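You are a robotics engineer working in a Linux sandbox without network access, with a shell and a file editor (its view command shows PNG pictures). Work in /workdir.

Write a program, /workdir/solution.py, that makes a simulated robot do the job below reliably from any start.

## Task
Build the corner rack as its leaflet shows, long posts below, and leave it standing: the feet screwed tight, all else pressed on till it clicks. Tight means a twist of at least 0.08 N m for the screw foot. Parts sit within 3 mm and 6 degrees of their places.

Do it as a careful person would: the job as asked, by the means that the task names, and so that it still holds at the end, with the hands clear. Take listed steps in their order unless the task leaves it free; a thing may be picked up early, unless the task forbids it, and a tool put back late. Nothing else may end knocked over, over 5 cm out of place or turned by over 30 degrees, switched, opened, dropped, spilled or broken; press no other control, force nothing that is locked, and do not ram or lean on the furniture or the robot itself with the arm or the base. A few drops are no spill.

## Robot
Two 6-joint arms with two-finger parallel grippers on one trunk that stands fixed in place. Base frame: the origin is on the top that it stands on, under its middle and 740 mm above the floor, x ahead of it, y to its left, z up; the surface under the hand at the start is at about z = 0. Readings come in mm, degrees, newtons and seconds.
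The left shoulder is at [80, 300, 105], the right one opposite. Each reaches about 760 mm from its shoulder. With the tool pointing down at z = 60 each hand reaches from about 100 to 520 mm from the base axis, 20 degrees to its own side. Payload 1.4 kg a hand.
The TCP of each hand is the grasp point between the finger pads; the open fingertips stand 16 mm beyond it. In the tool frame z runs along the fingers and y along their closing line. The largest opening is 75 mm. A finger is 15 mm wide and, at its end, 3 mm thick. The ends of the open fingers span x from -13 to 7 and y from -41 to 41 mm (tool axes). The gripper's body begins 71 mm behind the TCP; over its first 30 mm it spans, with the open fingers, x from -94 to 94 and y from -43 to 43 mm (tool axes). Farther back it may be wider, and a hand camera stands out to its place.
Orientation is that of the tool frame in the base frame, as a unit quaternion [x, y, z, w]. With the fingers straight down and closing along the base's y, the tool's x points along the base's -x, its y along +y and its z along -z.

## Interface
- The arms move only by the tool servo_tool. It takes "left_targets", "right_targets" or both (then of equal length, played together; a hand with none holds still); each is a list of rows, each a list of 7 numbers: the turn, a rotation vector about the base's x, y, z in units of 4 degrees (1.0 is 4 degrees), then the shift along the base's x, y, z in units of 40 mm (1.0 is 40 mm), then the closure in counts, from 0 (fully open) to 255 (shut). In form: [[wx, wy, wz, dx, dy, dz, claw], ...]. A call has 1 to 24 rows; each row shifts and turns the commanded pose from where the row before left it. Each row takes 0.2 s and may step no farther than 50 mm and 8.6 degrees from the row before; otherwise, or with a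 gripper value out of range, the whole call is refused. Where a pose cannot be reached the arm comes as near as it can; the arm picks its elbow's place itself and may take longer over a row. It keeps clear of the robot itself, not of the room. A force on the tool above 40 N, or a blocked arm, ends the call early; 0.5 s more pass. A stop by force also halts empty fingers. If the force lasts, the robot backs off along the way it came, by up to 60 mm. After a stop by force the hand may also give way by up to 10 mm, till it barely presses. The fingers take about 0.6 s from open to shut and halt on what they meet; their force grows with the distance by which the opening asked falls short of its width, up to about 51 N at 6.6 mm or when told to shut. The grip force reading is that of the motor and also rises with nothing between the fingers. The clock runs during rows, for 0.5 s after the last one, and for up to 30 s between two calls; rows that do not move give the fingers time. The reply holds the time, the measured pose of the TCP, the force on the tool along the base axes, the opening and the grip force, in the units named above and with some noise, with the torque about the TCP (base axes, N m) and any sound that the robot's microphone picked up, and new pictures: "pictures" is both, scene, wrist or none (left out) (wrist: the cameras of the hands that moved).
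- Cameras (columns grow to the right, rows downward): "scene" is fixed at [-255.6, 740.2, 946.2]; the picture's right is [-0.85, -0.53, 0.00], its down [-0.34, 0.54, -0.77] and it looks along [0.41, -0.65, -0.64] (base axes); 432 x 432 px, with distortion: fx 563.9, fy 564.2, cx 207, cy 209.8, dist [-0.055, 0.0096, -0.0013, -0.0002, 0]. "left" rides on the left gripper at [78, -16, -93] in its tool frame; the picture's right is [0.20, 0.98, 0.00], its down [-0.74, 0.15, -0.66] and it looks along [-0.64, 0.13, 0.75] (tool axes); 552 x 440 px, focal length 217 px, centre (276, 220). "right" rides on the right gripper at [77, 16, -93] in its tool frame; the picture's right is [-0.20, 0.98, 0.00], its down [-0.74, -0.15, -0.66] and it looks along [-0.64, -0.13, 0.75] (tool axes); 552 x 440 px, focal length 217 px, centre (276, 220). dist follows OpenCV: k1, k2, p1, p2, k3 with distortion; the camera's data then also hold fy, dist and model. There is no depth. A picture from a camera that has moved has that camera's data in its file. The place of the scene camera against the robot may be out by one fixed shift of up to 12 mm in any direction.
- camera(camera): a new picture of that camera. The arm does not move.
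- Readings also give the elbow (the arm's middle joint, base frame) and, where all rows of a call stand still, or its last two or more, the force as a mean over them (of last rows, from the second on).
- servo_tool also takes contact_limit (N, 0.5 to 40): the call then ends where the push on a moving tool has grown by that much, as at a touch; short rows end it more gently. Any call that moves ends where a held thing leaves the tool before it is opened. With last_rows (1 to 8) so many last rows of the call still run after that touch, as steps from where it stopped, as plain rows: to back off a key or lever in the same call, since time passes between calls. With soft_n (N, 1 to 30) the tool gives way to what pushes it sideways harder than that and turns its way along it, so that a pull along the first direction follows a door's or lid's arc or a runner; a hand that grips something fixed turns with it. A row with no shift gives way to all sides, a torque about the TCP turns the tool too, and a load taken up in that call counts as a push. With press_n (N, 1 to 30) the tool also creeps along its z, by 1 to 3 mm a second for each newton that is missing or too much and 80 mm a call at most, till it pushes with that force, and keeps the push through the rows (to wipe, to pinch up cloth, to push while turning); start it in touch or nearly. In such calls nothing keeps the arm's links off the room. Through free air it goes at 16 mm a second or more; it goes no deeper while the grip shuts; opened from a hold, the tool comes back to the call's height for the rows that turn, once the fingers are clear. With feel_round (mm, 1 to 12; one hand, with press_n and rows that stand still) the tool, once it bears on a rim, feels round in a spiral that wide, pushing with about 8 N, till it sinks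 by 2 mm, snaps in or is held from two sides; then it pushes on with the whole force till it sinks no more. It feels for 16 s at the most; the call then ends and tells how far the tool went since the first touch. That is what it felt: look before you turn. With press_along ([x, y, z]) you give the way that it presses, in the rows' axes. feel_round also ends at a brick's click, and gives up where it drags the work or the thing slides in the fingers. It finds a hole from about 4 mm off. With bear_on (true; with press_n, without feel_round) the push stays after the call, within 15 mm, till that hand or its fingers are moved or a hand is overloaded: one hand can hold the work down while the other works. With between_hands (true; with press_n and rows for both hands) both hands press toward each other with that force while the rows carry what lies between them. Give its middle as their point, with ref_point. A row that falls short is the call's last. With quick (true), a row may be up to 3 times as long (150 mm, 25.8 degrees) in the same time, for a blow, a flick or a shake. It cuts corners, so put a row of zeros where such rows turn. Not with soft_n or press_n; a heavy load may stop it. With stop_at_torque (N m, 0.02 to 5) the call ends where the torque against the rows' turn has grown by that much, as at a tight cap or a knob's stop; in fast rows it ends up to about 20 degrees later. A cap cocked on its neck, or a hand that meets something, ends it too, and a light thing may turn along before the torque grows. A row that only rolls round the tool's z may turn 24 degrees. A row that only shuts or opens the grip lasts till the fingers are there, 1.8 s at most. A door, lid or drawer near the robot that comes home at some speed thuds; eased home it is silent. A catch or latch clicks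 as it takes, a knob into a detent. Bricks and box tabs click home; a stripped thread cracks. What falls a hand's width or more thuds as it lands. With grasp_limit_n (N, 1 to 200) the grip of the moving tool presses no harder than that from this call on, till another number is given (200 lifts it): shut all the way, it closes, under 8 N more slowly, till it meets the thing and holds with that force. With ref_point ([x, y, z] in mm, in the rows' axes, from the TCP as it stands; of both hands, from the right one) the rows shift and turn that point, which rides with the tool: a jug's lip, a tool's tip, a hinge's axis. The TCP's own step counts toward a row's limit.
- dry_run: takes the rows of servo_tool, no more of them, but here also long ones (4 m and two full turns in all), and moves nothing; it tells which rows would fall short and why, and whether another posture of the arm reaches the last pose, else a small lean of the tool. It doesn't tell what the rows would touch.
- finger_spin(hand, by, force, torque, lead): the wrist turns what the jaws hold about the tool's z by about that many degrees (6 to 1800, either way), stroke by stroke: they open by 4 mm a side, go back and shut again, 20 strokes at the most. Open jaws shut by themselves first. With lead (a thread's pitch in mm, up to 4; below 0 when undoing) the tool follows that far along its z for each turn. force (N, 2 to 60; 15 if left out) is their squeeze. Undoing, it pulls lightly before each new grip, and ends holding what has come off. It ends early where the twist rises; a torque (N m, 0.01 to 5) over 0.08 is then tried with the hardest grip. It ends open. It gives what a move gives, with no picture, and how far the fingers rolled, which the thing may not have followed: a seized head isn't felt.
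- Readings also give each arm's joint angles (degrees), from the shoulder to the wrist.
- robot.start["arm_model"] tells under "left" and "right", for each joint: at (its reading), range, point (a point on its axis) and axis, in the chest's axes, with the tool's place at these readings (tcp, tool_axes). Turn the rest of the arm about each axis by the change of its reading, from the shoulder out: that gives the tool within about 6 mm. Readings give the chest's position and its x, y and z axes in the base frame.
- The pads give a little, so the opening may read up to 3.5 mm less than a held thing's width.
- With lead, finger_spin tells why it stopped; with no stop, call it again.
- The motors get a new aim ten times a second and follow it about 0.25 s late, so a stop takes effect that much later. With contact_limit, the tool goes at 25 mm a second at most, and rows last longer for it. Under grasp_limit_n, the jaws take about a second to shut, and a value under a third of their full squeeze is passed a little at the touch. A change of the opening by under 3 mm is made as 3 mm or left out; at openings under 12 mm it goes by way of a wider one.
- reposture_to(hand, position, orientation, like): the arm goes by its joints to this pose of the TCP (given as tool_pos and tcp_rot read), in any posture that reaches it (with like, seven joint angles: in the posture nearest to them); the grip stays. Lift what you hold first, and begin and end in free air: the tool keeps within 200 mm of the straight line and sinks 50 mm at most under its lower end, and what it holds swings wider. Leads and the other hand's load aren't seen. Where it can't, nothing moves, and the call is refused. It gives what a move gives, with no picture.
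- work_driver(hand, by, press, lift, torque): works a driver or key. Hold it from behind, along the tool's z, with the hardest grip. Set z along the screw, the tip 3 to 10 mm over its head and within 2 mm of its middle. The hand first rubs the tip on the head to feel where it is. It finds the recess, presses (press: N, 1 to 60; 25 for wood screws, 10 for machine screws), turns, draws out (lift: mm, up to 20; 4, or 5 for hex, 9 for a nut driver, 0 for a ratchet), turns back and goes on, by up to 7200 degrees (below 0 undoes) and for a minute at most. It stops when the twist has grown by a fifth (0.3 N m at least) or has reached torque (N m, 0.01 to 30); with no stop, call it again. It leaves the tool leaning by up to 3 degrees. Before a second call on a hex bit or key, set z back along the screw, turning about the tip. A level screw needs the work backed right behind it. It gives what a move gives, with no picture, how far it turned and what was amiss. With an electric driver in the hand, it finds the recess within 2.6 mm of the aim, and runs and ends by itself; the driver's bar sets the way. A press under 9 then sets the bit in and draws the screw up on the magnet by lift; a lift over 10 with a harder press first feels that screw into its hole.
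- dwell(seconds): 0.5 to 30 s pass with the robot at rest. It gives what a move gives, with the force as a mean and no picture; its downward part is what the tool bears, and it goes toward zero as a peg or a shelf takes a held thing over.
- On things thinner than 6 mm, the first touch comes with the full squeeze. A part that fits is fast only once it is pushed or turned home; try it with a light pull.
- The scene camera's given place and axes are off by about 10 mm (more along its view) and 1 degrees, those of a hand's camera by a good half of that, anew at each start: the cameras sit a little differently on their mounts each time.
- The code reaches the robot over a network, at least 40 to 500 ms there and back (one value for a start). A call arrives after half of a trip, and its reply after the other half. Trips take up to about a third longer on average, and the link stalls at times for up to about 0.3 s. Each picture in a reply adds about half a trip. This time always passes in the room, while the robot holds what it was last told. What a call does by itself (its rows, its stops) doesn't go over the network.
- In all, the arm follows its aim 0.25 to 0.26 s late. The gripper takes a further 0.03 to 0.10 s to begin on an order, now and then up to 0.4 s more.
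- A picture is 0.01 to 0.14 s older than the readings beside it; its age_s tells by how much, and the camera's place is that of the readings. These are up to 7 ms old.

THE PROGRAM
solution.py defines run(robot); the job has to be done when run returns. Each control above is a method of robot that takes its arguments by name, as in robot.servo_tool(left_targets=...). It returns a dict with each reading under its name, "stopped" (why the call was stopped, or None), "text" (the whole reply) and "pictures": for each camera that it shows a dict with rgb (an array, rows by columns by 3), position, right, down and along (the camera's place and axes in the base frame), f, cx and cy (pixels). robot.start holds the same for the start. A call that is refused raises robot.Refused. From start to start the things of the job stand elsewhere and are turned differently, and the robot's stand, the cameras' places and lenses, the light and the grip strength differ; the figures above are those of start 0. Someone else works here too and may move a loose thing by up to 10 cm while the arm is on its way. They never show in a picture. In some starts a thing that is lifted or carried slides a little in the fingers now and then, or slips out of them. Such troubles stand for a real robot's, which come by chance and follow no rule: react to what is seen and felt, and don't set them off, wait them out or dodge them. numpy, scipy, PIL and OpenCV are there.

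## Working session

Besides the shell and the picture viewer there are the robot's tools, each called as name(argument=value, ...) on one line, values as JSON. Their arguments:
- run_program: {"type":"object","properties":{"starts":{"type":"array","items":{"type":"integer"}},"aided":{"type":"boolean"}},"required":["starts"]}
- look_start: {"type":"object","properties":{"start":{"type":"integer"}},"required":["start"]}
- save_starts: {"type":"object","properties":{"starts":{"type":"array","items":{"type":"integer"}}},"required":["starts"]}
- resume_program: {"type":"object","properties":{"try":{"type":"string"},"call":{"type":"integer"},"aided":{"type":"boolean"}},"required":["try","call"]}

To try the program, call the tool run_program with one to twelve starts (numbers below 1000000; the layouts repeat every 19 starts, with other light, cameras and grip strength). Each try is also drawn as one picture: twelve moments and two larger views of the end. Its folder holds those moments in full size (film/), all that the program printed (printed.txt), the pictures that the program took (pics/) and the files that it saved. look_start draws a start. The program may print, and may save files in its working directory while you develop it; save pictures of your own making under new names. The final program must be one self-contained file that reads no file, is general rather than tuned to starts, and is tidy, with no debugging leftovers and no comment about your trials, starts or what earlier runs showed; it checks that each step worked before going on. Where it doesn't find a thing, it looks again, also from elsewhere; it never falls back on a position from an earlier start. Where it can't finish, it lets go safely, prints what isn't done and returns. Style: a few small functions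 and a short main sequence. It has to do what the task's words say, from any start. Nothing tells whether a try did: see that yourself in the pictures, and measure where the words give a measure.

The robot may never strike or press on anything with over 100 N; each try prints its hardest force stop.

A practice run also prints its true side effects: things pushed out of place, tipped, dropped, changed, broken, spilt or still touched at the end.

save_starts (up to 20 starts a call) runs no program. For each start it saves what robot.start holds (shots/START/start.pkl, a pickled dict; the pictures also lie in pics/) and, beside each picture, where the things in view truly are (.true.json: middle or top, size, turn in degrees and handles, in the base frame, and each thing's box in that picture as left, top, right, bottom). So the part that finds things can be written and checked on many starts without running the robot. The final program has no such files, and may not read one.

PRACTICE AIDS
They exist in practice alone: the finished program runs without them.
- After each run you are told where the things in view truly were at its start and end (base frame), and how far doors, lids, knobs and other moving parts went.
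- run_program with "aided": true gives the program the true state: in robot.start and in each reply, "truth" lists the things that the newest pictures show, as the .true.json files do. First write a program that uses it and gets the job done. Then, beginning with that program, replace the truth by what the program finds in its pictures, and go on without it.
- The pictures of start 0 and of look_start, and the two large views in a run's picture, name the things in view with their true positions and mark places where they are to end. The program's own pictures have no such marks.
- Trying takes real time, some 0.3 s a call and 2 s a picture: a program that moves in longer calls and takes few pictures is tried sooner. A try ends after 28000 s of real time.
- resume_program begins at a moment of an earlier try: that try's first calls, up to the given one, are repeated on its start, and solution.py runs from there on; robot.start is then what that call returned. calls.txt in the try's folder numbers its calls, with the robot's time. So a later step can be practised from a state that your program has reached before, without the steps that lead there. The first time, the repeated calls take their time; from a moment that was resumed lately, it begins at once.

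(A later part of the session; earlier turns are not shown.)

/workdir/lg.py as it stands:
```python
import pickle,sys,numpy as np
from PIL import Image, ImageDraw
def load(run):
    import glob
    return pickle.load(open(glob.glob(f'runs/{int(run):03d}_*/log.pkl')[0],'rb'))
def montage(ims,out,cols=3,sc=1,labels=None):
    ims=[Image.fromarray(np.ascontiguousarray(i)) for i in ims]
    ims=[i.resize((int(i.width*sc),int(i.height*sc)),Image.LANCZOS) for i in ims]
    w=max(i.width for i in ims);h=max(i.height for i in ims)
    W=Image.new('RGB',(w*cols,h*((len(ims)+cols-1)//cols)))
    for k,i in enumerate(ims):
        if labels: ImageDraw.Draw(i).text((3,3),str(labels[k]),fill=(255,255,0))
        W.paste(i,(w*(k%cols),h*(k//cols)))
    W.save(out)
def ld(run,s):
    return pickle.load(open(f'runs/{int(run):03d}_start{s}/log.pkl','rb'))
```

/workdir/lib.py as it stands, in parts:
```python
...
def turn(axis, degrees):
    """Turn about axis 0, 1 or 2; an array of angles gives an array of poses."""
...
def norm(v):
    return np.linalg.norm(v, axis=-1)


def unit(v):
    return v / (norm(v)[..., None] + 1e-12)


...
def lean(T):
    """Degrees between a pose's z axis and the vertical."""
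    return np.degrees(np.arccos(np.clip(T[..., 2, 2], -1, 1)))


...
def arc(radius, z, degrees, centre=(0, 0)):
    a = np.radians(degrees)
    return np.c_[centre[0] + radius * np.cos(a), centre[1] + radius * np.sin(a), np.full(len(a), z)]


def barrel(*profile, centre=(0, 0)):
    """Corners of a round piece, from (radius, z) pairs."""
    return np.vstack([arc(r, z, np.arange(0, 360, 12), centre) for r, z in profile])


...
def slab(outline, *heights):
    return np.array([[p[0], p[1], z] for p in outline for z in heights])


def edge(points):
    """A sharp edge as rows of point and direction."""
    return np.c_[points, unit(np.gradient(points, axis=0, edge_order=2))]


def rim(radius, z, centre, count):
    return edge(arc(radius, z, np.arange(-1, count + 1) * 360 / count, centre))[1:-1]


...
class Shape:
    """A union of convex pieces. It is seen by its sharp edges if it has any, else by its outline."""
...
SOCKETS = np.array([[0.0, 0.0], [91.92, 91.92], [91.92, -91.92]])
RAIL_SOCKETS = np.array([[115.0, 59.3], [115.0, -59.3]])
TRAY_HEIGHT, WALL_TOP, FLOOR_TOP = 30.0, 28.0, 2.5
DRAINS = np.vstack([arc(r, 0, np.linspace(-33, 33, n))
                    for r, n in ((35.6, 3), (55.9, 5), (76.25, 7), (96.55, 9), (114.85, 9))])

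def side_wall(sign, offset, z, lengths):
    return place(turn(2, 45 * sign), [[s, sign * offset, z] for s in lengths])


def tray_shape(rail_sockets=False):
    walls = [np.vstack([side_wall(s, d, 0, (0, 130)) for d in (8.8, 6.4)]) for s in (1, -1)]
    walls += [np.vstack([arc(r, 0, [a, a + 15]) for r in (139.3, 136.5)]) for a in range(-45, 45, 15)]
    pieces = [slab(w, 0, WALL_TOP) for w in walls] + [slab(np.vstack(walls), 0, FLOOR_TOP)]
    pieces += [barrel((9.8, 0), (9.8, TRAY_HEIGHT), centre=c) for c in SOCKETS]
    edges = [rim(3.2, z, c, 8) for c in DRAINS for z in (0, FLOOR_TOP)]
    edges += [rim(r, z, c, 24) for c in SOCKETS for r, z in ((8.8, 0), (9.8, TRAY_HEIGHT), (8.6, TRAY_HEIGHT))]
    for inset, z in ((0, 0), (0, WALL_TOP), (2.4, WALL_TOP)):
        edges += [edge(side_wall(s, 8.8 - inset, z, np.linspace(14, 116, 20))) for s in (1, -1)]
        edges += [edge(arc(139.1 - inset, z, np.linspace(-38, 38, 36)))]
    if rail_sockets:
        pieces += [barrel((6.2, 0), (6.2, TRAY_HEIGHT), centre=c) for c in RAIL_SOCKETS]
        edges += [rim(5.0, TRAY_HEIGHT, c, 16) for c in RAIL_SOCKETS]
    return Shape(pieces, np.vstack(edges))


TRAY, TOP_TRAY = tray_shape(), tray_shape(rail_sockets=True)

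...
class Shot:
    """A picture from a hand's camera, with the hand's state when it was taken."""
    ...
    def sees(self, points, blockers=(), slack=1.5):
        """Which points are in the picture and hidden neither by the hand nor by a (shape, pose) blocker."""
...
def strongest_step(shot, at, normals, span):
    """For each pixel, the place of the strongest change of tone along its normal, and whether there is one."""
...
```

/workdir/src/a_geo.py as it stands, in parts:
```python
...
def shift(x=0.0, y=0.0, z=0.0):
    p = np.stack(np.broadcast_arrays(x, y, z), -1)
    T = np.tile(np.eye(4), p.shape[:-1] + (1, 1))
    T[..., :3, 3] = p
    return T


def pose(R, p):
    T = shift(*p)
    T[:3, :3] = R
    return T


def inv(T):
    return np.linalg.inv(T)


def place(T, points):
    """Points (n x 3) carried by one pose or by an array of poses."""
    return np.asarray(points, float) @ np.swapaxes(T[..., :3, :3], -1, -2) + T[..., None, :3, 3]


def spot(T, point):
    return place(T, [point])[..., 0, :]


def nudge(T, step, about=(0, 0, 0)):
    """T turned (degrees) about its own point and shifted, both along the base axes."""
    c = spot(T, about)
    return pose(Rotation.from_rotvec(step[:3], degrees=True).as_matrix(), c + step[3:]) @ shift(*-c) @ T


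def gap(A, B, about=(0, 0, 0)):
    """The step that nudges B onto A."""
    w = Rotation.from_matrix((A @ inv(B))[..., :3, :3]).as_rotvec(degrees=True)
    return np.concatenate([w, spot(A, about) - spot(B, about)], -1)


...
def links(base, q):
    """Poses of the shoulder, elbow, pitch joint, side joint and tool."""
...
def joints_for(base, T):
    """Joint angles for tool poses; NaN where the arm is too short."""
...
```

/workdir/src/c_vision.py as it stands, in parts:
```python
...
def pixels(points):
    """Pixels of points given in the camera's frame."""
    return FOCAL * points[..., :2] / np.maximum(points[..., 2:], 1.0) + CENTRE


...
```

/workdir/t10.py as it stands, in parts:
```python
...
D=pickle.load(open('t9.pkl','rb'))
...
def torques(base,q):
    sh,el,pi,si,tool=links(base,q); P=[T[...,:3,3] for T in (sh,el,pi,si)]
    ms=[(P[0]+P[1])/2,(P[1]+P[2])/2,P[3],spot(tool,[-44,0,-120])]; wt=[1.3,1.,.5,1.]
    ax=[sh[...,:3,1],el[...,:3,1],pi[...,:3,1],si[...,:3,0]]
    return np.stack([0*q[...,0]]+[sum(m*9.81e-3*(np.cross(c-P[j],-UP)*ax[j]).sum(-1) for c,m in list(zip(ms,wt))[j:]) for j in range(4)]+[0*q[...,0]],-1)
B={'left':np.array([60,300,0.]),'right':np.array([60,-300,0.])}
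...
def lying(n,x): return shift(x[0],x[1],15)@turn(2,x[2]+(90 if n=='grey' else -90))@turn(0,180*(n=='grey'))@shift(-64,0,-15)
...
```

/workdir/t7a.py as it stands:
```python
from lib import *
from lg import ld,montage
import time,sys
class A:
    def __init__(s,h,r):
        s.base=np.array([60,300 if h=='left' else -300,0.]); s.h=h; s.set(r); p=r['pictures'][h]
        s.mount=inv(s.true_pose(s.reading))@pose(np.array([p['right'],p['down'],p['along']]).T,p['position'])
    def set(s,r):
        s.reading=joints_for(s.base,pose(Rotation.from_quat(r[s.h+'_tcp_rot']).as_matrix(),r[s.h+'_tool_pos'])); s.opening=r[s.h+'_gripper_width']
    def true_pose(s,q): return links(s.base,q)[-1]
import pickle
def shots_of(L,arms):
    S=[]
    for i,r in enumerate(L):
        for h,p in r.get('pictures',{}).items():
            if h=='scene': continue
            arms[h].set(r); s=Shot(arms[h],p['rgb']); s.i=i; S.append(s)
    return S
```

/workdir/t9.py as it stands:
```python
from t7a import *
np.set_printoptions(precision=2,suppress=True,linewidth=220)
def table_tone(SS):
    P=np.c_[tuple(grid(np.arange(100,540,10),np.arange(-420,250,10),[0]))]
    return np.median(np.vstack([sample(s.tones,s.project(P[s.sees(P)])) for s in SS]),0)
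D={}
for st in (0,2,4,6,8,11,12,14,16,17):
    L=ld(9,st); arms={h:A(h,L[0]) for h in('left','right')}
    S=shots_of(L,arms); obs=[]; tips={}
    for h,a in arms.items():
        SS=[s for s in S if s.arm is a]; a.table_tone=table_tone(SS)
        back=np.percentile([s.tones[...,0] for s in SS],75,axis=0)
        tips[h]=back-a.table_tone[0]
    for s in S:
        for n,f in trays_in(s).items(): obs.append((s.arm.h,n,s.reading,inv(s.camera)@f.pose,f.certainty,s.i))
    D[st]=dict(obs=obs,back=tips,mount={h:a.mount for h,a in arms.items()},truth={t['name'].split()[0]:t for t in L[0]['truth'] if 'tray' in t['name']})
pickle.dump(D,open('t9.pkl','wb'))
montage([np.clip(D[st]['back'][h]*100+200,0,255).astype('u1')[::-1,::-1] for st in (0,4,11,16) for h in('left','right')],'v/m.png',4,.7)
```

```bash
cd /workdir && python - <<'EOF'
import pickle,numpy as np
from scipy.spatial.transform import Rotation as R
np.set_printoptions(precision=2,suppress=True,linewidth=220)
for s in range(19):
    r=pickle.load(open(f'shots/{s}/start.pkl','rb'))
    o=[]
    for h in('left','right'):
        p=r['pictures'][h]; Rt=R.from_quat(r[h+'_tcp_rot']).as_matrix()
        o+=[p['f'],p['cx'],p['cy'],p['rgb'].shape[:2],p.get('dist'),Rt.T@(np.array(p['position'])-r[h+'_tool_pos']),Rt.T@p['along']]
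    print(s,*o,r['chest position'],r['chest axes'][0])
print(p['right'],p['position'])
EOF
```

```text
0 217.0 276.0 220.0 (440, 552) None [ 77.67 -16.62 -93.47] [-0.64  0.14  0.75] 217.0 276.0 220.0 (440, 552) None [ 77.2   16.27 -94.43] [-0.64 -0.13  0.76] [0.1, 0.0, 105.0] [1.0, 0.0, 0.0]
1 217.0 276.0 220.0 (440, 552) None [ 77.51 -15.78 -93.71] [-0.64  0.14  0.75] 217.0 276.0 220.0 (440, 552) None [ 77.48  16.28 -94.45] [-0.64 -0.13  0.75] [0.1, 0.1, 105.0] [1.0, 0.0, 0.0]
2 217.0 276.0 220.0 (440, 552) None [ 77.52 -16.18 -93.46] [-0.64  0.13  0.75] 217.0 276.0 220.0 (440, 552) None [ 77.22  16.03 -94.66] [-0.64 -0.13  0.75] [0.0, 0.0, 104.9] [1.0, 0.0, 0.0]
3 217.0 276.0 220.0 (440, 552) None [ 77.56 -16.12 -93.32] [-0.64  0.14  0.75] 217.0 276.0 220.0 (440, 552) None [ 77.39  16.18 -94.51] [-0.64 -0.13  0.76] [-0.2, -0.1, 105.0] [1.0, 0.0, 0.0]
4 217.0 276.0 220.0 (440, 552) None [ 77.48 -16.12 -93.68] [-0.64  0.13  0.75] 217.0 276.0 220.0 (440, 552) None [ 77.81  16.38 -94.05] [-0.64 -0.13  0.75] [-0.2, 0.1, 105.0] [1.0, 0.0, 0.0]
5 217.0 276.0 220.0 (440, 552) None [ 77.42 -15.78 -93.76] [-0.64  0.13  0.75] 217.0 276.0 220.0 (440, 552) None [ 77.18  16.44 -94.78] [-0.64 -0.14  0.75] [-0.1, -0.3, 104.9] [1.0, 0.0, 0.0]
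6 217.0 276.0 220.0 (440, 552) None [ 77.96 -16.13 -93.74] [-0.64  0.13  0.75] 217.0 276.0 220.0 (440, 552) None [ 77.81  16.02 -94.46] [-0.64 -0.13  0.75] [-0.1, -0.1, 104.9] [1.0, 0.0, 0.0]
7 217.0 276.0 220.0 (440, 552) None [ 77.34 -16.56 -93.23] [-0.64  0.13  0.76] 217.0 276.0 220.0 (440, 552) None [ 77.48  16.28 -94.35] [-0.64 -0.13  0.75] [0.1, 0.2, 105.1] [1.0, 0.0, 0.0]
8 217.0 276.0 220.0 (440, 552) None [ 77.67 -15.93 -93.4 ] [-0.64  0.13  0.75] 217.0 276.0 220.0 (440, 552) None [ 73.97  15.12 -90.16] [-0.64 -0.13  0.75] [0.0, -0.2, 105.0] [1.0, 0.0, 0.0]
9 217.0 276.0 220.0 (440, 552) None [ 77.25 -15.98 -93.72] [-0.64  0.13  0.76] 217.0 276.0 220.0 (440, 552) None [ 77.03  16.13 -94.56] [-0.64 -0.13  0.75] [0.0, -0.0, 105.0] [1.0, 0.0, 0.0]
10 217.0 276.0 220.0 (440, 552) None [ 77.14 -15.58 -93.87] [-0.64  0.13  0.75] 217.0 276.0 220.0 (440, 552) None [ 77.81  16.09 -94.52] [-0.64 -0.13  0.76] [-0.0, -0.0, 105.1] [1.0, 0.0, 0.0]
11 217.0 276.0 220.0 (440, 552) None [ 77.43 -15.88 -93.51] [-0.64  0.13  0.75] 217.0 276.0 220.0 (440, 552) None [ 77.68  16.38 -94.25] [-0.64 -0.13  0.75] [-0.2, -0.1, 104.9] [1.0, 0.0, 0.0]
12 217.0 276.0 220.0 (440, 552) None [ 77.46 -16.07 -93.62] [-0.64  0.13  0.75] 217.0 276.0 220.0 (440, 552) None [ 78.09  16.38 -93.79] [-0.64 -0.13  0.75] [0.2, -0.1, 104.9] [1.0, 0.0, 0.0]
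13 217.0 276.0 220.0 (440, 552) None [ 77.82 -16.08 -93.86] [-0.64  0.13  0.75] 217.0 276.0 220.0 (440, 552) None [ 77.44  15.92 -94.33] [-0.64 -0.13  0.75] [-0.1, 0.1, 105.1] [1.0, 0.0, 0.0]
14 217.0 276.0 220.0 (440, 552) None [ 77.51 -16.08 -93.61] [-0.64  0.13  0.75] 217.0 276.0 220.0 (440, 552) None [ 77.54  15.82 -94.47] [-0.64 -0.13  0.75] [-0.1, -0.2, 104.8] [1.0, 0.0, 0.0]
15 217.0 276.0 220.0 (440, 552) None [ 77.33 -16.38 -93.41] [-0.64  0.13  0.75] 217.0 276.0 220.0 (440, 552) None [ 77.49  16.48 -94.3 ] [-0.64 -0.13  0.75] [-0.1, 0.0, 104.9] [1.0, 0.0, 0.0]
16 217.0 276.0 220.0 (440, 552) None [ 77.3  -15.98 -93.96] [-0.64  0.13  0.75] 217.0 276.0 220.0 (440, 552) None [ 77.19  16.57 -94.28] [-0.64 -0.13  0.75] [-0.0, 0.0, 105.1] [1.0, 0.0, 0.0]
17 217.0 276.0 220.0 (440, 552) None [ 77.64 -15.86 -93.13] [-0.64  0.13  0.75] 217.0 276.0 220.0 (440, 552) None [ 77.59  15.8  -94.37] [-0.64 -0.13  0.75] [-0.1, -0.1, 105.1] [1.0, 0.0, 0.0]
18 217.0 276.0 220.0 (440, 552) None [ 77.19 -16.22 -93.29] [-0.64  0.13  0.75] 217.0 276.0 220.0 (440, 552) None [ 77.33  16.23 -94.71] [-0.64 -0.13  0.75] [0.1, -0.1, 105.1] [1.0, 0.0, 0.0]
[0.2  0.98 0.  ] [ 321.9 -280.8  218.7]
```

```bash
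cd /workdir && cat > t11.py <<'EOF'
from t10 import *
# per-start extended model; truth tray poses as strong prior
def res2(x,d,sig,G,raw=False):
    T=np.array([lying(n,v) for n,v in zip(N,d['x0']+x[:9].reshape(3,3))]); out=[x[:9]/.4]; R=[]
    for h,p in zip(B,x[9:].reshape(2,-1)):
        q,M,k,W,tau=d['O'][h]; out.append(p); p=p*sig; mount=nudge(d['mount'][h],p[6:12])
        M=M.copy(); M[:,:3,3]+=spot(M,TRAY.middle)*p[24]
        tool=links((0,0,0),q+p[:6]+tau*(G[:6]+p[18:24])+p[25:31]*d['dir'][h])[-1]
        g=gap(shift(*B[h])@nudge(np.eye(4),p[12:18])@tool@mount@M,T[k],TRAY.middle); R.append(g)
        out.append((W@g[...,None]).ravel())
        out.append((pixels(place(inv(mount),[[G[6],-G[7],G[8]],[G[6],G[7],G[8]]]))-d['tips'][h]).ravel()/G[9])
    return R if raw else np.concatenate(out)
from lg import ld
for st,d in D.items():
    L=ld(9,st); d['dir']={}
    for h in B:
        Q=np.array([np.array(r[h+'_joint angles'])[[0,1,3,4,5,6]] for r in L]); O=[o for o in d['obs'] if o[0]==h]
        idx=[next(o[5] for o in O if np.allclose(o[2],q)) for q in d['O'][h][0]]
        d['dir'][h]=np.array([np.clip((Q[i]-Q[max(i-1,0)])*[1,1,-1,-1,1,1]/2,-1,1) for i in idx])
    del L
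base=np.r_[[2]*6,[.6]*3,[6]*3,np.zeros(19)]
def V(**k):
    s=base.copy()
    if k.get('b'): s[12:18]=[.5,.5,0,4,4,3]
    if k.get('k'): s[18:24]=.4
    if k.get('s'): s[24]=.02
    if k.get('l'): s[25:31]=.4
    return s
G=np.array([0,0,0,.3,.45,0,6,39,17.,100])
for name,sig in dict(plain=V(),base=V(b=1),sag=V(k=1),scale=V(s=1),lash=V(l=1),all=V(b=1,k=1,s=1,l=1)).items():
    X=[];C=[]
    for st,d in D.items():
        s=least_squares(res2,np.zeros(9+62),args=(d,sig,G),loss='soft_l1',f_scale=1.5); X.append(s.x[9:].reshape(2,-1)*sig); C.append(s.cost)
    X=np.vstack(X); print(name,np.round(C).astype(int),sum(C).round()); print('  mean',X.mean(0)[sig>0]); print('  std ',X.std(0)[sig>0])
EOF
python t11.py
```

```text
plain [234 154 391 321 518 242 302 362 175 356] 3055.0
  mean [ 0.49  0.09 -0.38  0.72  0.48  0.07 -0.19  0.    0.02  0.99 -0.96  0.7 ]
  std  [1.2  0.64 0.73 2.23 1.5  1.89 0.58 0.51 0.15 6.42 4.91 5.41]
base [141 108 248 128 136 139 120 130  87 158] 1394.0
  mean [ 0.12  0.78 -0.15  0.19  0.51  0.07 -0.14  0.07  0.01  0.97 -0.77  0.85  0.12 -0.73  0.6  -0.1   2.14]
  std  [0.35 0.35 0.67 2.27 1.27 1.96 0.46 0.36 0.15 6.19 4.73 6.   0.28 0.32 9.96 2.78 2.38]
sag [228 148 385 278 485 213 279 321 170 330] 2839.0
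  mean [ 0.42 -0.11 -0.76  0.66  0.48  0.07 -0.17  0.1   0.01  0.58 -0.97  0.54  0.    0.02  0.1  -0.21  0.05  0.  ]
  std  [1.08 1.64 1.68 2.55 1.49 1.89 0.56 0.4  0.15 6.52 4.94 5.73 0.   0.11 0.23 0.25 0.35 0.  ]
scale [200 118 362 320 479 218 276 285 143 314] 2714.0
  mean [ 0.48  0.23 -0.34  0.62  0.47  0.07 -0.18 -0.07  0.01  0.68 -0.75  1.45 -0.01]
  std  [1.08 0.72 0.96 2.39 1.51 1.87 0.57 0.56 0.15 6.39 4.79 5.78 0.01]
lash [185 141 333 283 498 198 265 324 146 331] 2706.0
  mean [ 0.5   0.15 -0.02  0.38  0.53  0.07 -0.21 -0.1   0.01  0.45 -0.82 -1.12 -0.   -0.    0.06 -0.06 -0.   -0.03]
  std  [1.15 0.67 0.82 2.27 1.55 1.9  0.64 0.55 0.15 6.53 4.82 5.7  0.14 0.07 0.09 0.1  0.12 0.09]
all [ 67  69 189  64  99  53  71  50  37  90] 788.0
  mean [ 0.14  0.46 -0.16  0.57  0.45  0.09 -0.06 -0.08  0.01 -0.17 -0.43  0.92  0.1  -0.85  3.01  0.01 -1.76 -0.    0.03  0.01  0.05  0.22 -0.   -0.01 -0.01 -0.03 -0.    0.03 -0.02 -0.  ]
  std  [0.33 0.61 0.43 2.33 1.24 1.97 0.46 0.4  0.15 6.14 4.61 5.54 0.24 0.32 9.93 2.15 2.   0.   0.03 0.11 0.14 0.25 0.   0.   0.12 0.04 0.04 0.05 0.11 0.07]
```

```bash
cd /workdir && cat > t12.py <<'EOF'
src=open('t11.py').read().split("for name,sig")[0]; exec(src)
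sig=V(b=1,k=1,s=1,l=1); sig[15]=15
for st,d in D.items():
    s=least_squares(res2,np.zeros(9+62),args=(d,sig,G),loss='soft_l1',f_scale=1.5); X=s.x[9:].reshape(2,-1)*sig
    r=pickle.load(open(f'shots/{st}/start.pkl','rb'))
    print(st,round(s.cost),X[:,12:18].ravel(),X[:,24]*100)
    for h in B:
        m=r['arm_model'][h]
        q=joints_for(B[h],pose(Rotation.from_quat(r[h+'_tcp_rot']).as_matrix(),r[h+'_tool_pos']))
        if st==0: print(m)
        print('    ',q,r[h+'_joint angles'],[j['point'] for j in m['joints'][:2]] if isinstance(m,dict) and 'joints' in m else '')
EOF
python t12.py
```

```text
0 67 [ 0.12 -0.88  0.    2.9   2.13 -2.66  0.31 -0.84 -0.    3.46  1.47 -1.54] [-1.18 -1.14]
{'at': [0.43, 25.21, 0.0, 75.65, 80.01, 89.7, 0.36], 'range': [[-148.0, 173.0], [-88.0, 118.0], [0.0, 0.0], [2.0, 175.0], [-88.0, 88.0], [2.0, 178.0], [-118.0, 118.0]], 'point': [[60.0, 300.0, -40.9], [80.0, 299.8, 0.0], [80.0, 299.8, 0.0], [192.4, 299.0, 238.9], [444.4, 297.1, 251.6], [482.7, 296.8, 177.1], [442.7, 297.0, 142.4]], 'axis': [[0.0, 0.0, -1.0], [0.0075, 1.0, 0.0], [0.0, 0.0, 0.0], [0.0075, 1.0, 0.0], [0.0075, 1.0, 0.0], [0.9999, -0.0075, -0.0152], [0.0152, 0.0051, 0.9999]], 'slides': [False, False, False, False, False, False, False], 'tcp': [396.7, 296.3, 12.0], 'tool_axes': [[-0.9999, 0.0013, 0.0152], [0.0012, 1.0, -0.0052], [-0.0152, -0.0051, -0.9999]]}
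     [-0.39 25.26 75.59 80.06  0.35 -0.27] [0.4, 25.2, 0.0, 75.6, 80.0, 89.7, 0.4] 
{'at': [0.39, 25.89, 0.0, 73.58, 81.87, 89.73, 0.42], 'range': [[-148.0, 173.0], [-88.0, 118.0], [0.0, 0.0], [2.0, 175.0], [-88.0, 88.0], [2.0, 178.0], [-118.0, 118.0]], 'point': [[60.0, -300.0, -40.9], [80.0, -299.8, 0.0], [80.0, -299.8, 0.0], [195.3, -299.0, 237.5], [446.8, -297.3, 256.4], [484.6, -297.1, 181.5], [444.3, -297.2, 147.1]], 'axis': [[0.0, 0.0, 1.0], [-0.0069, 1.0, 0.0], [0.0, 0.0, 0.0], [-0.0069, 1.0, 0.0], [-0.0069, 1.0, 0.0], [-0.9997, -0.0069, 0.0234], [-0.0234, 0.0045, -0.9997]], 'slides': [False, False, False, False, False, False, False], 'tcp': [397.2, -296.6, 17.2], 'tool_axes': [[-0.9997, 0.0005, 0.0234], [0.0006, 1.0, 0.0045], [-0.0234, 0.0045, -0.9997]]}
     [ 0.34 25.85 73.58 81.83 -0.35  0.34] [0.4, 25.9, 0.0, 73.6, 81.9, 89.7, 0.4] 
2 69 [-0.04 -0.63  0.    1.07 -0.65 -1.65  0.09 -0.74  0.   -3.71  0.99 -2.03] [-0.99 -1.28]
     [-0.38 25.09 75.93 79.77  0.23 -0.38] [0.4, 25.1, 0.0, 75.9, 79.8, 89.8, 0.4] 
     [ 0.36 25.93 73.58 81.98 -0.24  0.48] [0.4, 25.9, 0.0, 73.6, 82.0, 89.8, 0.5] 
4 185 [ 0.15 -1.08 -0.    4.24  1.69 -2.3  -0.21 -0.74  0.   14.75  0.24  1.55] [-1.27 -1.39]
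     [-0.37 25.19 75.75 79.98  0.35 -0.26] [0.4, 25.1, 0.0, 75.8, 79.9, 89.7, 0.3] 
     [ 0.35 25.96 73.47 81.6  -0.24  0.34] [0.4, 26.0, 0.0, 73.5, 81.6, 89.8, 0.4] 
6 61 [ 0.06 -1.13 -0.   12.5  -6.01 -5.04  0.64 -1.56  0.   -3.43  4.22 -0.34] [-1.23 -1.12]
     [-0.34 25.25 75.16 80.28  0.12 -0.45] [0.4, 25.2, 0.0, 75.2, 80.3, 89.9, 0.4] 
     [ 0.33 25.98 73.46 82.16 -0.35  0.44] [0.4, 25.9, 0.0, 73.6, 82.1, 89.7, 0.5] 
8 90 [  0.53  -0.71  -0.    27.39  -3.05  -4.79   0.02  -0.76  -0.   -12.51   1.52  -0.7 ] [-0.81 -1.2 ]
     [-0.33 25.08 78.86 76.63  0.12 -0.44] [0.4, 25.1, 0.0, 78.9, 76.6, 89.9, 0.4] 
     [ 0.35 25.48 73.25 82.98 -0.24  0.46] [0.4, 25.4, 0.0, 73.3, 82.9, 89.8, 0.4] 
11 52 [ 0.14 -0.59 -0.    8.85 -2.1  -3.63 -0.07 -0.73  0.   -2.58  0.44  0.32] [-1.45 -1.44]
     [-0.45 25.08 75.82 79.79  0.23 -0.45] [0.4, 25.1, 0.0, 75.9, 79.8, 89.7, 0.4] 
     [ 0.36 25.98 73.5  82.   -0.24  0.36] [0.4, 25.9, 0.0, 73.6, 82.0, 89.8, 0.4] 
12 66 [ 0.29 -0.57  0.   -9.2   1.92 -2.13 -0.04 -0.76 -0.   13.73 -1.39 -0.92] [-1.19 -1.58]
     [-0.38 25.16 75.88 80.45  0.35 -0.37] [0.4, 25.1, 0.0, 75.9, 80.4, 89.7, 0.4] 
     [ 0.38 25.91 73.69 81.54 -0.24  0.37] [0.4, 26.0, 0.0, 73.6, 81.6, 89.8, 0.4] 
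14 46 [  0.18  -0.68   0.     1.13   0.67  -1.43  -0.48  -0.62  -0.   -17.48  -0.21  -1.97] [-1.3  -1.35]
     [-0.45 25.39 72.88 82.64  0.24 -0.45] [0.4, 25.4, 0.0, 72.8, 82.7, 89.8, 0.5] 
     [ 0.36 26.06 72.13 82.95 -0.35  0.47] [0.4, 26.0, 0.0, 72.2, 82.9, 89.7, 0.5] 
16 36 [ 0.1  -0.62 -0.   -3.09 -1.7  -1.84  0.19 -1.35  0.    4.61 -0.01  1.54] [-1.11 -1.1 ]
     [-0.39 25.26 75.6  80.17  0.24 -0.39] [0.4, 25.2, 0.0, 75.6, 80.2, 89.8, 0.4] 
     [ 0.34 25.89 73.57 81.92 -0.35  0.34] [0.4, 25.9, 0.0, 73.6, 81.9, 89.7, 0.4] 
17 86 [-0.03 -0.45 -0.   12.76  1.1  -6.46 -0.01 -1.61 -0.    5.81 -0.73  0.1 ] [-1.33 -1.28]
     [-0.37 25.16 75.71 79.71  0.35 -0.37] [0.4, 25.2, 0.0, 75.7, 79.7, 89.7, 0.4] 
     [11.96 25.46 74.12 81.76 -0.28 11.95] [11.9, 25.5, 0.0, 74.1, 81.8, 89.7, 11.9] 
```

```bash
cd /workdir && cat > t13.py <<'EOF'
from t7a import *
import lib
np.set_printoptions(precision=2,suppress=True,linewidth=220)
D=pickle.load(open('t9.pkl','rb'))
g=dict(f=217,cx=275.5,cy=219.5,k1=0,asp=1,r0=35.6,r1=55.9,r2=76.25,r3=96.55,r4=114.85,a0=33,a1=33,a2=33,a3=33,a4=33,rh0=3.2,rh1=3.2,zf=2.5,c0=8.8,bo=9.8,c1=8.6,zs=30,zw=28,w0=8.8,w1=8.8,w2=6.4,R0=139.1,R1=139.1,R2=136.7,sx=115,sy=59.3,sr=5,sz=30,zu=0)
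def model(g,top):
    DR=np.vstack([arc(g['r%d'%k],0,np.linspace(-1,1,n)*g['a%d'%k]) for k,n in enumerate([3,5,7,9,9])])
    E=[rim(r,z,c,8) for c in DR for r,z in ((g['rh0'],0),(g['rh1'],g['zf']))]
    E+=[rim(r,z,c,24) for c in SOCKETS for r,z in ((g['c0'],g['zu']),(g['bo'],g['zs']),(g['c1'],g['zs']))]
    for k,z in enumerate((0,g['zw'],g['zw'])):
        E+=[edge(side_wall(s,g['w%d'%k],z,np.linspace(14,116,20))) for s in (1,-1)]+[edge(arc(g['R%d'%k],z,np.linspace(-38,38,36)))]
    if top: E+=[rim(g['sr'],g['sz'],(g['sx'],s*g['sy']),16) for s in(1,-1)]
    return np.vstack(E)
def pr(g,X):
    u=X[:,:2]/X[:,2:]; return g['f']*u*[1,g['asp']]*(1+g['k1']*(u**2).sum(1,keepdims=True))+[g['cx'],g['cy']]
obs=[]
for st,d in D.items():
    L=ld(9,st); arms={h:A(h,L[0]) for h in('left','right')}
    for h,n,q,M,C,i in d['obs']:
        arms[h].set(L[i]); s=Shot(arms[h],L[i]['pictures'][h]['rgb']); T=s.camera@M; sh=TOP_TRAY if n=='white' else TRAY
        if norm(spot(M,sh.middle))>290 or (lean(T)>90)!=(n=='grey') or i%2: continue
        v=s.sees(place(T,sh.edges[:,:3]),[(sh,T)]); s.rgb=None; s.tones=s.tones.astype('f2'); obs.append([s,n,M,v])
print(len(obs))
import sys
keys=[k for k in g if k not in sys.argv[1:]]
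for span in (2,2,1.5,1.5,1.5,1.5,1.2,1.2):
    H=np.eye(len(keys))*.05; b=np.zeros(len(keys)); st=[]; rr=[]
    G=[g]+[{**g,k:g[k]+1e-3} for k in keys]; Ms={t:[model(x,t) for x in G] for t in(0,1)}
    for o in obs:
        s,n,M,v=o; E=Ms[n=='white'][0][v]; at=pr(g,place(M,E[:,:3])); N=unit(pr(g,place(M,E[:,:3]+.1*E[:,3:]))-at)[:,::-1]*[-1,1]
        t=s.tones; s.tones=t.astype('f4'); Q,ok=strongest_step(s,at,N,span); s.tones=t
        f=lambda g,M,E:((pr(g,place(M,E[:,:3]))-Q)*N).sum(1)[ok]
        r=f(g,M,E); w=1/(1+(r/(span/4))**2)
        A_=np.array([(f(g,nudge(M,e*1e-3),E)-r)/1e-3 for e in np.eye(6)]).T; Bm=np.array([(f(x,M,e[v])-r)/1e-3 for x,e in zip(G[1:],Ms[n=='white'][1:])]).T
        Ai=inv(A_.T@(A_*w[:,None])); AB=A_.T@(Bm*w[:,None]); Ar=A_.T@(r*w)
        H+=Bm.T@(Bm*w[:,None])-AB.T@Ai@AB; b+=Bm.T@(r*w)-AB.T@Ai@Ar; st.append((Ai,AB,Ar)); rr.append(np.median(np.abs(r)))
    dl=-np.linalg.solve(H,b)
    for k,x in zip(keys,dl): g[k]+=x
    for o,(Ai,AB,Ar) in zip(obs,st): o[2]=nudge(o[2],-Ai@(Ar+AB@dl))
print(np.mean(rr),{k:round(float(v),3) for k,v in g.items()})
EOF
python t13.py; python t13.py f cx cy k1 asp
```

```text
78
0.19072582540710653 {'f': 216.611, 'cx': 275.599, 'cy': 219.216, 'k1': -0.001, 'asp': 1.001, 'r0': 35.528, 'r1': 55.847, 'r2': 76.159, 'r3': 96.476, 'r4': 114.749, 'a0': 33.05, 'a1': 33.009, 'a2': 33.001, 'a3': 32.997, 'a4': 33.001, 'rh0': 2.653, 'rh1': 3.239, 'zf': 2.784, 'c0': 8.853, 'bo': 8.7, 'c1': 8.696, 'zs': 30.349, 'zw': 27.968, 'w0': 9.063, 'w1': 9.158, 'w2': 6.516, 'R0': 139.171, 'R1': 139.203, 'R2': 136.314, 'sx': 114.937, 'sy': 58.542, 'sr': 4.929, 'sz': 30.391, 'zu': -0.768}
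78
0.19013649865356266 {'f': 217.0, 'cx': 275.5, 'cy': 219.5, 'k1': 0.0, 'asp': 1.0, 'r0': 35.535, 'r1': 55.853, 'r2': 76.165, 'r3': 96.482, 'r4': 114.754, 'a0': 33.042, 'a1': 33.005, 'a2': 32.998, 'a3': 32.994, 'a4': 32.998, 'rh0': 2.653, 'rh1': 3.239, 'zf': 2.799, 'c0': 8.852, 'bo': 8.7, 'c1': 8.695, 'zs': 30.391, 'zw': 28.008, 'w0': 9.055, 'w1': 9.158, 'w2': 6.515, 'R0': 139.174, 'R1': 139.209, 'R2': 136.32, 'sx': 114.935, 'sy': 58.545, 'sr': 4.928, 'sz': 30.436, 'zu': -0.757}
```

```bash
cd /workdir && python - <<'EOF'
s=open('src/b_shapes.py').read()
a=s.index('def tray_shape'); b=s.index('TRAY, TOP_TRAY')
s=s[:a]+'''def tray_shape(rail_sockets=False):
    walls = [np.vstack([side_wall(s, d, 0, (0, 130)) for d in (9.0, 6.5)]) for s in (1, -1)]
    walls += [np.vstack([arc(r, 0, [a, a + 15]) for r in (139.5, 137.0)]) for a in range(-45, 45, 15)]
    pieces = [slab(w, 0, WALL_TOP) for w in walls] + [slab(np.vstack(walls), 0, FLOOR_TOP)]
    pieces += [barrel((9.4, 0), (9.4, TRAY_HEIGHT), centre=c) for c in SOCKETS]
    edges = [rim(r, z, c, 8) for c in DRAINS for r, z in ((2.7, 0.6), (3.2, FLOOR_TOP))]
    edges += [rim(8.8, z, c, 32) for c in SOCKETS for z in (0, TRAY_HEIGHT)]
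    for out, z in ((9.1, 0.3), (9.1, WALL_TOP), (6.4, WALL_TOP)):
        edges += [edge(side_wall(s, out, z, np.linspace(14, 116, 20))) for s in (1, -1)]
        edges += [edge(arc(130 + out, z, np.linspace(-38, 38, 36)))]
    if rail_sockets:
        pieces += [barrel((5.8, 0), (5.8, TRAY_HEIGHT), centre=c) for c in RAIL_SOCKETS]
        edges += [rim(4.9, TRAY_HEIGHT, c, 16) for c in RAIL_SOCKETS]
    return Shape(pieces, np.vstack(edges))


'''+s[b:]
s=s.replace("[[115.0, 59.3], [115.0, -59.3]]","[[115.0, 58.6], [115.0, -58.6]]").replace("30.0, 28.0, 2.5","30.0, 27.7, 2.5").replace("((35.6, 3), (55.9, 5), (76.25, 7), (96.55, 9), (114.85, 9))","((35.5, 3), (55.85, 5), (76.2, 7), (96.5, 9), (114.75, 9))")
open('src/b_shapes.py','w').write(s)
EOF
cat src/*.py > lib.py; python t9.py
cat > t12.py <<'EOF'
src=open('t11.py').read().split("for name,sig")[0]; exec(src)
for name,sig in dict(shift=V(),shift_s=V(s=1),shift_skl=V(s=1,k=1,l=1),all=V(b=1,s=1,k=1,l=1)).items():
  sig[15:18]=15; XX=[];E=[];C=[]
  for st,d in D.items():
    s=least_squares(res2,np.zeros(9+62),args=(d,sig,G),loss='soft_l1',f_scale=1.5); X=s.x[9:].reshape(2,-1)*sig; C.append(s.cost)
    for h,p in zip(B,X):
        q=np.array([0,25.2,75.6,80,0,0.]); e=gap(links(B[h],q+p[:6])[-1],links(B[h],q)[-1])[3:]; XX.append(p);E.append(e)
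        if name=='shift_skl': print(st,h[0],p[:6],'base',p[15:18],'tcp err',e,'sum',p[15:18]+e)
  XX=np.array(XX); print(name,np.round(C).astype(int),round(sum(C))); print('  mean',XX.mean(0)[sig>0]); print('  std ',XX.std(0)[sig>0])
EOF
python t12.py
```

```text
shift [179 118 338 200 152 168 136 163 132 231] 1816
  mean [ 0.12  0.23 -0.    0.13  0.42  0.05 -0.14  0.03  0.02  1.15 -1.03  1.23  0.21 -0.39  2.75]
  std  [ 0.41  0.28  0.65  2.31  1.35  1.96  0.47  0.46  0.15  6.28  4.75  5.87 10.03  2.97  2.69]
shift_s [160 104 311 173 143 154 125 138 112 193] 1613
  mean [ 0.16  0.03 -0.24  0.71  0.38  0.11 -0.11 -0.09  0.02  0.73 -0.94  1.29  2.36  0.02 -1.35 -0.01]
  std  [0.42 0.3  0.57 2.41 1.36 1.96 0.47 0.47 0.15 6.25 4.7  5.76 9.9  2.14 3.4  0.  ]
0 l [-0.01 -0.08  0.05  0.84 -0.28 -2.81] base [ 2.45  1.71 -5.15] tcp err [-3.7  -1.41  0.98] sum [-1.25  0.3  -4.17]
0 r [ 0.79 -1.21 -0.47  0.69  2.43  0.37] base [ 3.29  1.69 -1.61] tcp err [-1.34 -2.14  9.05] sum [ 1.96 -0.45  7.44]
2 l [-0.71  0.19 -0.3   0.4  -2.21 -1.25] base [ 0.14 -1.04 -2.08] tcp err [-0.37  1.27  0.46] sum [-0.23  0.23 -1.63]
2 r [ 0.16 -0.87  0.84 -1.07  0.07 -2.13] base [-2.01  1.68 -4.34] tcp err [ 1.02 -0.9   0.98] sum [-0.99  0.78 -3.36]
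4 l [-0.05  0.14 -0.14  0.71 -0.5  -1.92] base [ 2.14  1.29 -3.67] tcp err [-2.37 -0.32  0.31] sum [-0.23  0.98 -3.36]
4 r [ 0.34 -0.87  1.59  2.22  1.59  0.5 ] base [14.39  2.18  1.61] tcp err [-15.71  -2.3    1.31] sum [-1.32 -0.12  2.92]
6 l [ 0.01 -0.36 -0.25  2.92 -1.59  3.15] base [10.74 -6.84 -6.57] tcp err [-11.21   7.08   5.61] sum [-0.47  0.24 -0.96]
6 r [ 0.87 -1.41  0.52 -1.35  3.66 -0.51] base [-3.12  5.11 -0.35] tcp err [ 3.36 -5.85  5.3 ] sum [ 0.24 -0.74  4.96]
8 l [-0.25  0.63 -1.6   7.23 -1.92 -0.44] base [26.89 -3.37 -9.38] tcp err [-23.48   3.86   9.69] sum [3.41 0.48 0.31]
8 r [ 0.39 -1.16  0.85 -2.88  0.89 -0.83] base [-10.42   1.63  -1.88] tcp err [ 8.49 -0.89  1.36] sum [-1.93  0.74 -0.52]
11 l [ 0.42 -0.44 -0.04  2.04  0.62  2.28] base [ 7.93 -2.47 -4.34] tcp err [-8.43  2.33  4.33] sum [-0.5  -0.14 -0.01]
11 r [ 0.37 -1.1   0.26 -1.48  1.3   1.24] base [-2.63  0.94  1.07] tcp err [ 4.93 -0.62  4.08] sum [2.3  0.32 5.15]
12 l [ 0.15 -0.03 -1.25 -1.53  0.55 -2.17] base [-10.17   1.64  -3.88] tcp err [11.35 -2.37  3.65] sum [ 1.19 -0.73 -0.23]
12 r [ 0.4  -0.43  1.22  1.7   1.22  0.84] base [12.57  0.38  2.16] tcp err [-12.02  -0.63  -0.36] sum [ 0.55 -0.25  1.8 ]
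14 l [ 0.02 -0.05  0.38  0.17  0.98  3.61] base [ 0.71  0.21 -4.17] tcp err [-2.13  0.03 -0.94] sum [-1.42  0.23 -5.11]
14 r [ 0.18 -1.3   0.18 -4.76  0.18 -1.39] base [-16.91   0.79   0.07] tcp err [19.08 -0.51  3.81] sum [2.16 0.28 3.88]
16 l [-0.37 -0.28 -1.16 -0.35 -0.81  4.06] base [-3.81 -2.01 -3.27] tcp err [6.05 3.27 5.59] sum [2.25 1.27 2.33]
16 r [ 0.06 -1.26  1.56 -0.44  0.75  0.43] base [5.69 1.5  3.47] tcp err [-4.62 -1.5   0.97] sum [1.07 0.   4.44]
17 l [ 0.35  0.42 -1.07  4.67  0.17 -1.75] base [ 12.18   0.52 -10.92] tcp err [-15.07   0.14   5.96] sum [-2.89  0.66 -4.96]
17 r [ 0.25 -1.63 -0.5  -0.21  0.68  0.66] base [ 5.47  0.25 -0.64] tcp err [ 2.33  0.04 10.73] sum [ 7.8   0.29 10.09]
shift_skl [ 97  70 268 130 111  82  79  78  75 149] 1139
  mean [ 0.17 -0.55  0.03  0.48  0.39  0.1  -0.11 -0.1   0.02 -0.55 -1.   -0.07  2.78  0.29 -2.69 -0.    0.04  0.06  0.05  0.02 -0.   -0.01  0.   -0.01  0.07 -0.04  0.03 -0.05]
  std  [0.36 0.65 0.88 2.56 1.37 1.95 0.46 0.45 0.15 6.2  4.7  6.04 9.69 2.43 3.59 0.   0.06 0.13 0.17 0.17 0.   0.   0.13 0.06 0.06 0.04 0.1  0.05]
all [ 47  47 190  46  63  41  43  31  29  60] 596
  mean [ 0.17  0.21 -0.24  0.69  0.42  0.11 -0.03 -0.08  0.01 -0.47 -0.62  0.31  0.1  -0.83  3.19 -0.01 -3.49 -0.    0.04  0.03 -0.01  0.17  0.   -0.01 -0.   -0.03  0.01  0.03  0.02 -0.  ]
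  std  [ 0.33  0.39  0.61  2.46  1.23  1.97  0.42  0.41  0.15  6.12  4.6   5.85  0.22  0.3  10.07  2.24  2.92  0.    0.02  0.08  0.11  0.19  0.    0.    0.13  0.03  0.03  0.04  0.09  0.04]
```

```bash
cd /workdir && cat > t14.py <<'EOF'
src=open('t11.py').read().split("base=np.r_")[0]; exec(src)
import lib
for st,d in D.items():
    r=pickle.load(open(f'shots/{st}/start.pkl','rb'))
    d['q0']={h:joints_for(B[h],pose(Rotation.from_quat(r[h+'_tcp_rot']).as_matrix(),r[h+'_tool_pos'])) for h in B}
    d['tau0']={h:torques(B[h],d['q0'][h]) for h in B}
names='k2 k3 k4 k5 l1 l2 l3 l4 l5 l6 bry ory ua fa wr sc cx cz tx ty tz o2 o3 o4'.split()
G0=dict.fromkeys(names,0.); G0.update(tx=6,ty=39,tz=17)
SG=dict.fromkeys(names,1.); SG.update(ua=5,fa=5,wr=5,cx=5,cz=5,tx=5,ty=5,tz=5)
sigp=np.r_[[.4,.4,.6,2.5,1.5,2],[.5]*3,[6]*3,[.7]*3]
def res3(x,d,g,raw=False,truth=.4):
    T=np.array([lying(n,v) for n,v in zip(N,d['x0']+x[:9].reshape(3,3))]); out=[x[:9]/truth]; R=[]
    K=np.array([0,g['k2'],g['k3'],g['k4'],g['k5'],0]); Lh=np.array([g['l%d'%i] for i in range(1,7)]); O=np.array([0,g['o2'],g['o3'],g['o4'],0,0])
    for h,p in zip(B,x[9:].reshape(2,-1)):
        q,M,k,W,tau=d['O'][h]; out.append(p); p=p*sigp; mount=nudge(d['mount'][h],p[6:12])
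        M=M.copy(); M[:,:3,3]+=spot(M,TRAY.middle)*g['sc']/100
        home=links((0,0,0),d['q0'][h])[-1][:3,3]
        lib.UPPER_ARM,lib.FOREARM,lib.WRIST=264+g['ua'],252.2+g['fa'],74+g['wr']
        tool=turn(1,g['bry'])@links((0,0,0),np.vstack([q+tau*K+Lh*d['dir'][h],d['q0'][h]+d['tau0'][h]*K])+p[:6]+O)[-1]
        lib.UPPER_ARM,lib.FOREARM,lib.WRIST=264,252.2,74
        tool[:,:3,3]+=B[h]+home-tool[-1,:3,3]+p[12:15]+[g['cx'],0,g['cz']]; tool[:,:3,:3]=turn(1,g['ory'])[:3,:3]@tool[:,:3,:3]
        e=gap(tool[:-1]@mount@M,T[k],TRAY.middle); R.append(e)
        out.append((W@e[...,None]).ravel())
        out.append((pixels(place(inv(mount),[[g['tx'],-g['ty'],g['tz']],[g['tx'],g['ty'],g['tz']]]))-d['tips'][h]).ravel()/.5)
    return R if raw else np.concatenate(out)
def solve(keys,its=7):
    g=dict(G0); X={st:np.zeros(39) for st in D}
    for it in range(its):
        H=np.diag([1/SG[k]**2 for k in keys]); b=np.array([(g[k]-G0[k])/SG[k]**2 for k in keys]); S={}; cost=[]; c=[30,10,4,2,2,2,2,2,2][it]
        for st,d in D.items():
            x=X[st]; r=res3(x,d,g); w=1/np.sqrt(1+(r/c)**2); cost.append(np.log1p((r/2)**2).sum()*2)
            Jx=np.array([(res3(x+e*1e-4,d,g)-r)/1e-4 for e in np.eye(39)]).T*w[:,None]; Jg=np.array([(res3(x,d,{**g,k:g[k]+1e-4})-r)/1e-4 for k in keys]).T*w[:,None]
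            P=np.linalg.pinv(Jx); Jr=Jg-Jx@(P@Jg); H+=Jr.T@Jr; b+=Jr.T@(r*w); S[st]=P@(r*w),P@Jg
        dl=-np.linalg.solve(H,b)
        for k,v in zip(keys,dl): g[k]+=v
        for st in D: X[st]=X[st]-S[st][0]-S[st][1]@dl
    print(round(sum(cost)),np.round(cost).astype(int),' '.join(f'{k}={g[k]:.2f}±{s:.2f}' for k,s in zip(keys,np.sqrt(np.diag(inv(H))))))
    XX=np.vstack([x[9:].reshape(2,-1) for x in X.values()])*sigp; print('   mean',XX.mean(0),'\n   std ',XX.std(0)); return g,X
if __name__=='__main__':
    c='k2 k3 k4 k5 tx ty tz'.split()
    for extra in ('','bry','ory','ory sc','bry sc','ory bry sc cx cz o2 o3 o4','ory bry ua fa wr cx cz o2 o3 o4',' '.join(k for k in names if k not in c)): solve(c+extra.split())
EOF
time python t14.py
```

```text
1631 [176 118 228 185 155 161 129 153 125 202] k2=-0.00±0.00 k3=0.02±0.02 k4=0.26±0.04 k5=0.14±0.08 tx=3.80±0.38 ty=41.19±0.21 tz=19.35±0.58
   mean [ 0.1   0.18 -0.12  0.18  0.42 -0.13 -0.13  0.05  0.18  1.09 -0.49  0.25 -0.22 -1.29  0.85] 
   std  [0.4  0.25 0.42 2.33 1.36 2.06 0.47 0.43 0.29 6.22 5.12 5.96 0.26 2.73 0.69]
1265 [132  97 176 126 127 138 101 123  90 153] k2=-0.00±0.00 k3=0.07±0.02 k4=0.28±0.04 k5=0.40±0.09 tx=5.94±0.39 ty=39.87±0.22 tz=15.84±0.60 bry=-0.86±0.02
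   mean [ 0.15  0.86 -0.23 -0.01  0.45 -0.08 -0.09  0.07  0.17  0.9  -0.38  0.18 -0.48 -1.05  1.84] 
   std  [0.33 0.29 0.48 2.36 1.22 2.04 0.44 0.39 0.32 6.12 4.8  5.96 0.31 2.41 0.79]
1355 [142 101 190 142 134 144 108 130  99 165] k2=-0.05±0.00 k3=-0.11±0.02 k4=0.44±0.04 k5=0.51±0.08 tx=5.60±0.39 ty=39.96±0.22 tz=16.64±0.60 ory=-0.83±0.03
   mean [ 0.14  1.05  0.09  0.54  0.46 -0.08 -0.07  0.17  0.17  0.54 -0.34  0.62 -0.66 -1.16  1.12] 
   std  [0.33 0.29 0.43 2.33 1.2  2.05 0.44 0.37 0.31 6.14 4.82 5.99 0.43 2.61 0.87]
1019 [107  80 151 104 103 105  92  92  70 116] k2=-0.00±0.00 k3=-0.16±0.02 k4=0.61±0.04 k5=1.13±0.08 tx=4.42±0.38 ty=39.96±0.21 tz=18.02±0.57 ory=-0.90±0.03 sc=-1.28±0.04
   mean [ 0.18  0.28  0.37  1.04  0.43  0.03 -0.03  0.1   0.14 -0.54 -0.29  2.1  -0.38 -0.08  0.07] 
   std  [0.35 0.23 0.41 2.41 1.18 2.05 0.43 0.38 0.29 6.14 4.88 5.93 0.33 0.38 0.75]
914 [ 96  76 135  89  96  97  84  80  59 101] k2=0.05±0.00 k3=0.03±0.02 k4=0.40±0.04 k5=0.85±0.08 tx=4.73±0.38 ty=39.91±0.21 tz=17.04±0.57 bry=-0.92±0.02 sc=-1.29±0.04
   mean [ 0.17  0.14 -0.03  0.51  0.42  0.02 -0.05 -0.01  0.14 -0.12 -0.34  1.4  -0.16 -0.09  0.51] 
   std  [0.34 0.22 0.4  2.48 1.21 2.04 0.43 0.39 0.29 6.13 4.86 5.91 0.29 0.4  0.64]
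895 [ 94  75 132  85  95  95  82  81  57  99] k2=0.03±0.01 k3=-0.01±0.04 k4=0.54±0.06 k5=1.30±0.11 tx=5.13±0.39 ty=39.76±0.21 tz=17.95±0.61 ory=-0.13±0.05 bry=-0.85±0.05 sc=-1.22±0.04 cx=-0.25±0.21 cz=1.88±0.34 o2=0.36±0.12 o3=0.08±0.29 o4=0.26±0.52
   mean [ 0.17  0.01 -0.02  0.3   0.43  0.03 -0.05 -0.03  0.13  0.05 -0.33  2.74  0.   -0.08  0.  ] 
   std  [0.34 0.22 0.42 2.48 1.2  2.04 0.43 0.39 0.29 6.12 4.84 5.91 0.3  0.38 0.62]
1059 [111  87 150 103 111 114  92 101  71 119] k2=0.04±0.01 k3=-0.05±0.05 k4=0.50±0.07 k5=1.36±0.13 tx=6.42±0.40 ty=39.84±0.22 tz=19.12±0.67 ory=-0.14±0.05 bry=-0.85±0.05 ua=2.38±0.21 fa=3.91±0.34 wr=-0.19±0.57 cx=0.22±0.23 cz=5.27±0.38 o2=0.18±0.15 o3=0.29±0.31 o4=0.33±0.52
   mean [ 0.2   0.01 -0.02  0.33  0.44 -0.01 -0.05 -0.04  0.15  1.55 -0.3   3.67 -0.   -1.17  0.02] 
   std  [0.34 0.24 0.42 2.45 1.2  2.04 0.43 0.39 0.3  6.17 4.81 5.95 0.26 3.21 0.66]
862 [ 92  75 125  81  96  91  78  73  55  94] k2=0.04±0.01 k3=-0.05±0.05 k4=0.36±0.08 k5=1.40±0.13 tx=5.15±0.39 ty=39.75±0.21 tz=18.23±0.64 l1=0.03±0.01 l2=0.00±0.01 l3=-0.04±0.01 l4=0.05±0.01 l5=0.03±0.01 l6=-0.02±0.01 bry=-0.92±0.05 ory=-0.11±0.06 ua=-0.82±0.24 fa=0.88±0.35 wr=-1.48±0.56 sc=-1.23±0.04 cx=-0.25±0.22 cz=2.28±0.40 o2=0.17±0.15 o3=0.08±0.32 o4=0.48±0.52
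   mean [ 0.18  0.01 -0.02  0.39  0.42  0.   -0.03 -0.02  0.16  0.04 -0.27  3.03  0.    0.01  0.01] 
   std  [0.34 0.27 0.37 2.43 1.17 2.04 0.44 0.37 0.29 6.14 4.83 5.92 0.32 0.38 0.64]
real	1m3.730s
user	1m54.815s
sys	0m0.644s
```

```bash
cd /workdir && cat > t15.py <<'EOF'
from lib import *
import pickle
D=pickle.load(open('t9.pkl','rb')); R=[]
for st,d in D.items():
    for a,b in itertools.combinations(d['obs'],2):
        if a[5]==b[5] and a[0]==b[0] and a[1]!=b[1]:
            m=norm(spot(a[3],[64.8,0,15])-spot(b[3],[64.8,0,15])); t=norm(np.subtract(d['truth'][a[1]]['centre'],d['truth'][b[1]]['centre']))
            R.append((st,m/t,t))
R=np.array(R); print(len(R),np.percentile(R[:,1],[10,25,50,75,90])); print([(st,round(np.median(R[R[:,0]==st,1]),4)) for st in D])
EOF
python t15.py
```

```text
147 [1.00606571 1.00795714 1.01015069 1.01301263 1.01454782]
[(0, np.float64(1.0126)), (2, np.float64(1.0089)), (4, np.float64(1.007)), (6, np.float64(1.01)), (8, np.float64(1.0093)), (11, np.float64(1.0108)), (12, np.float64(1.0107)), (14, np.float64(1.0109)), (16, np.float64(1.0099)), (17, np.float64(1.0115))]
```

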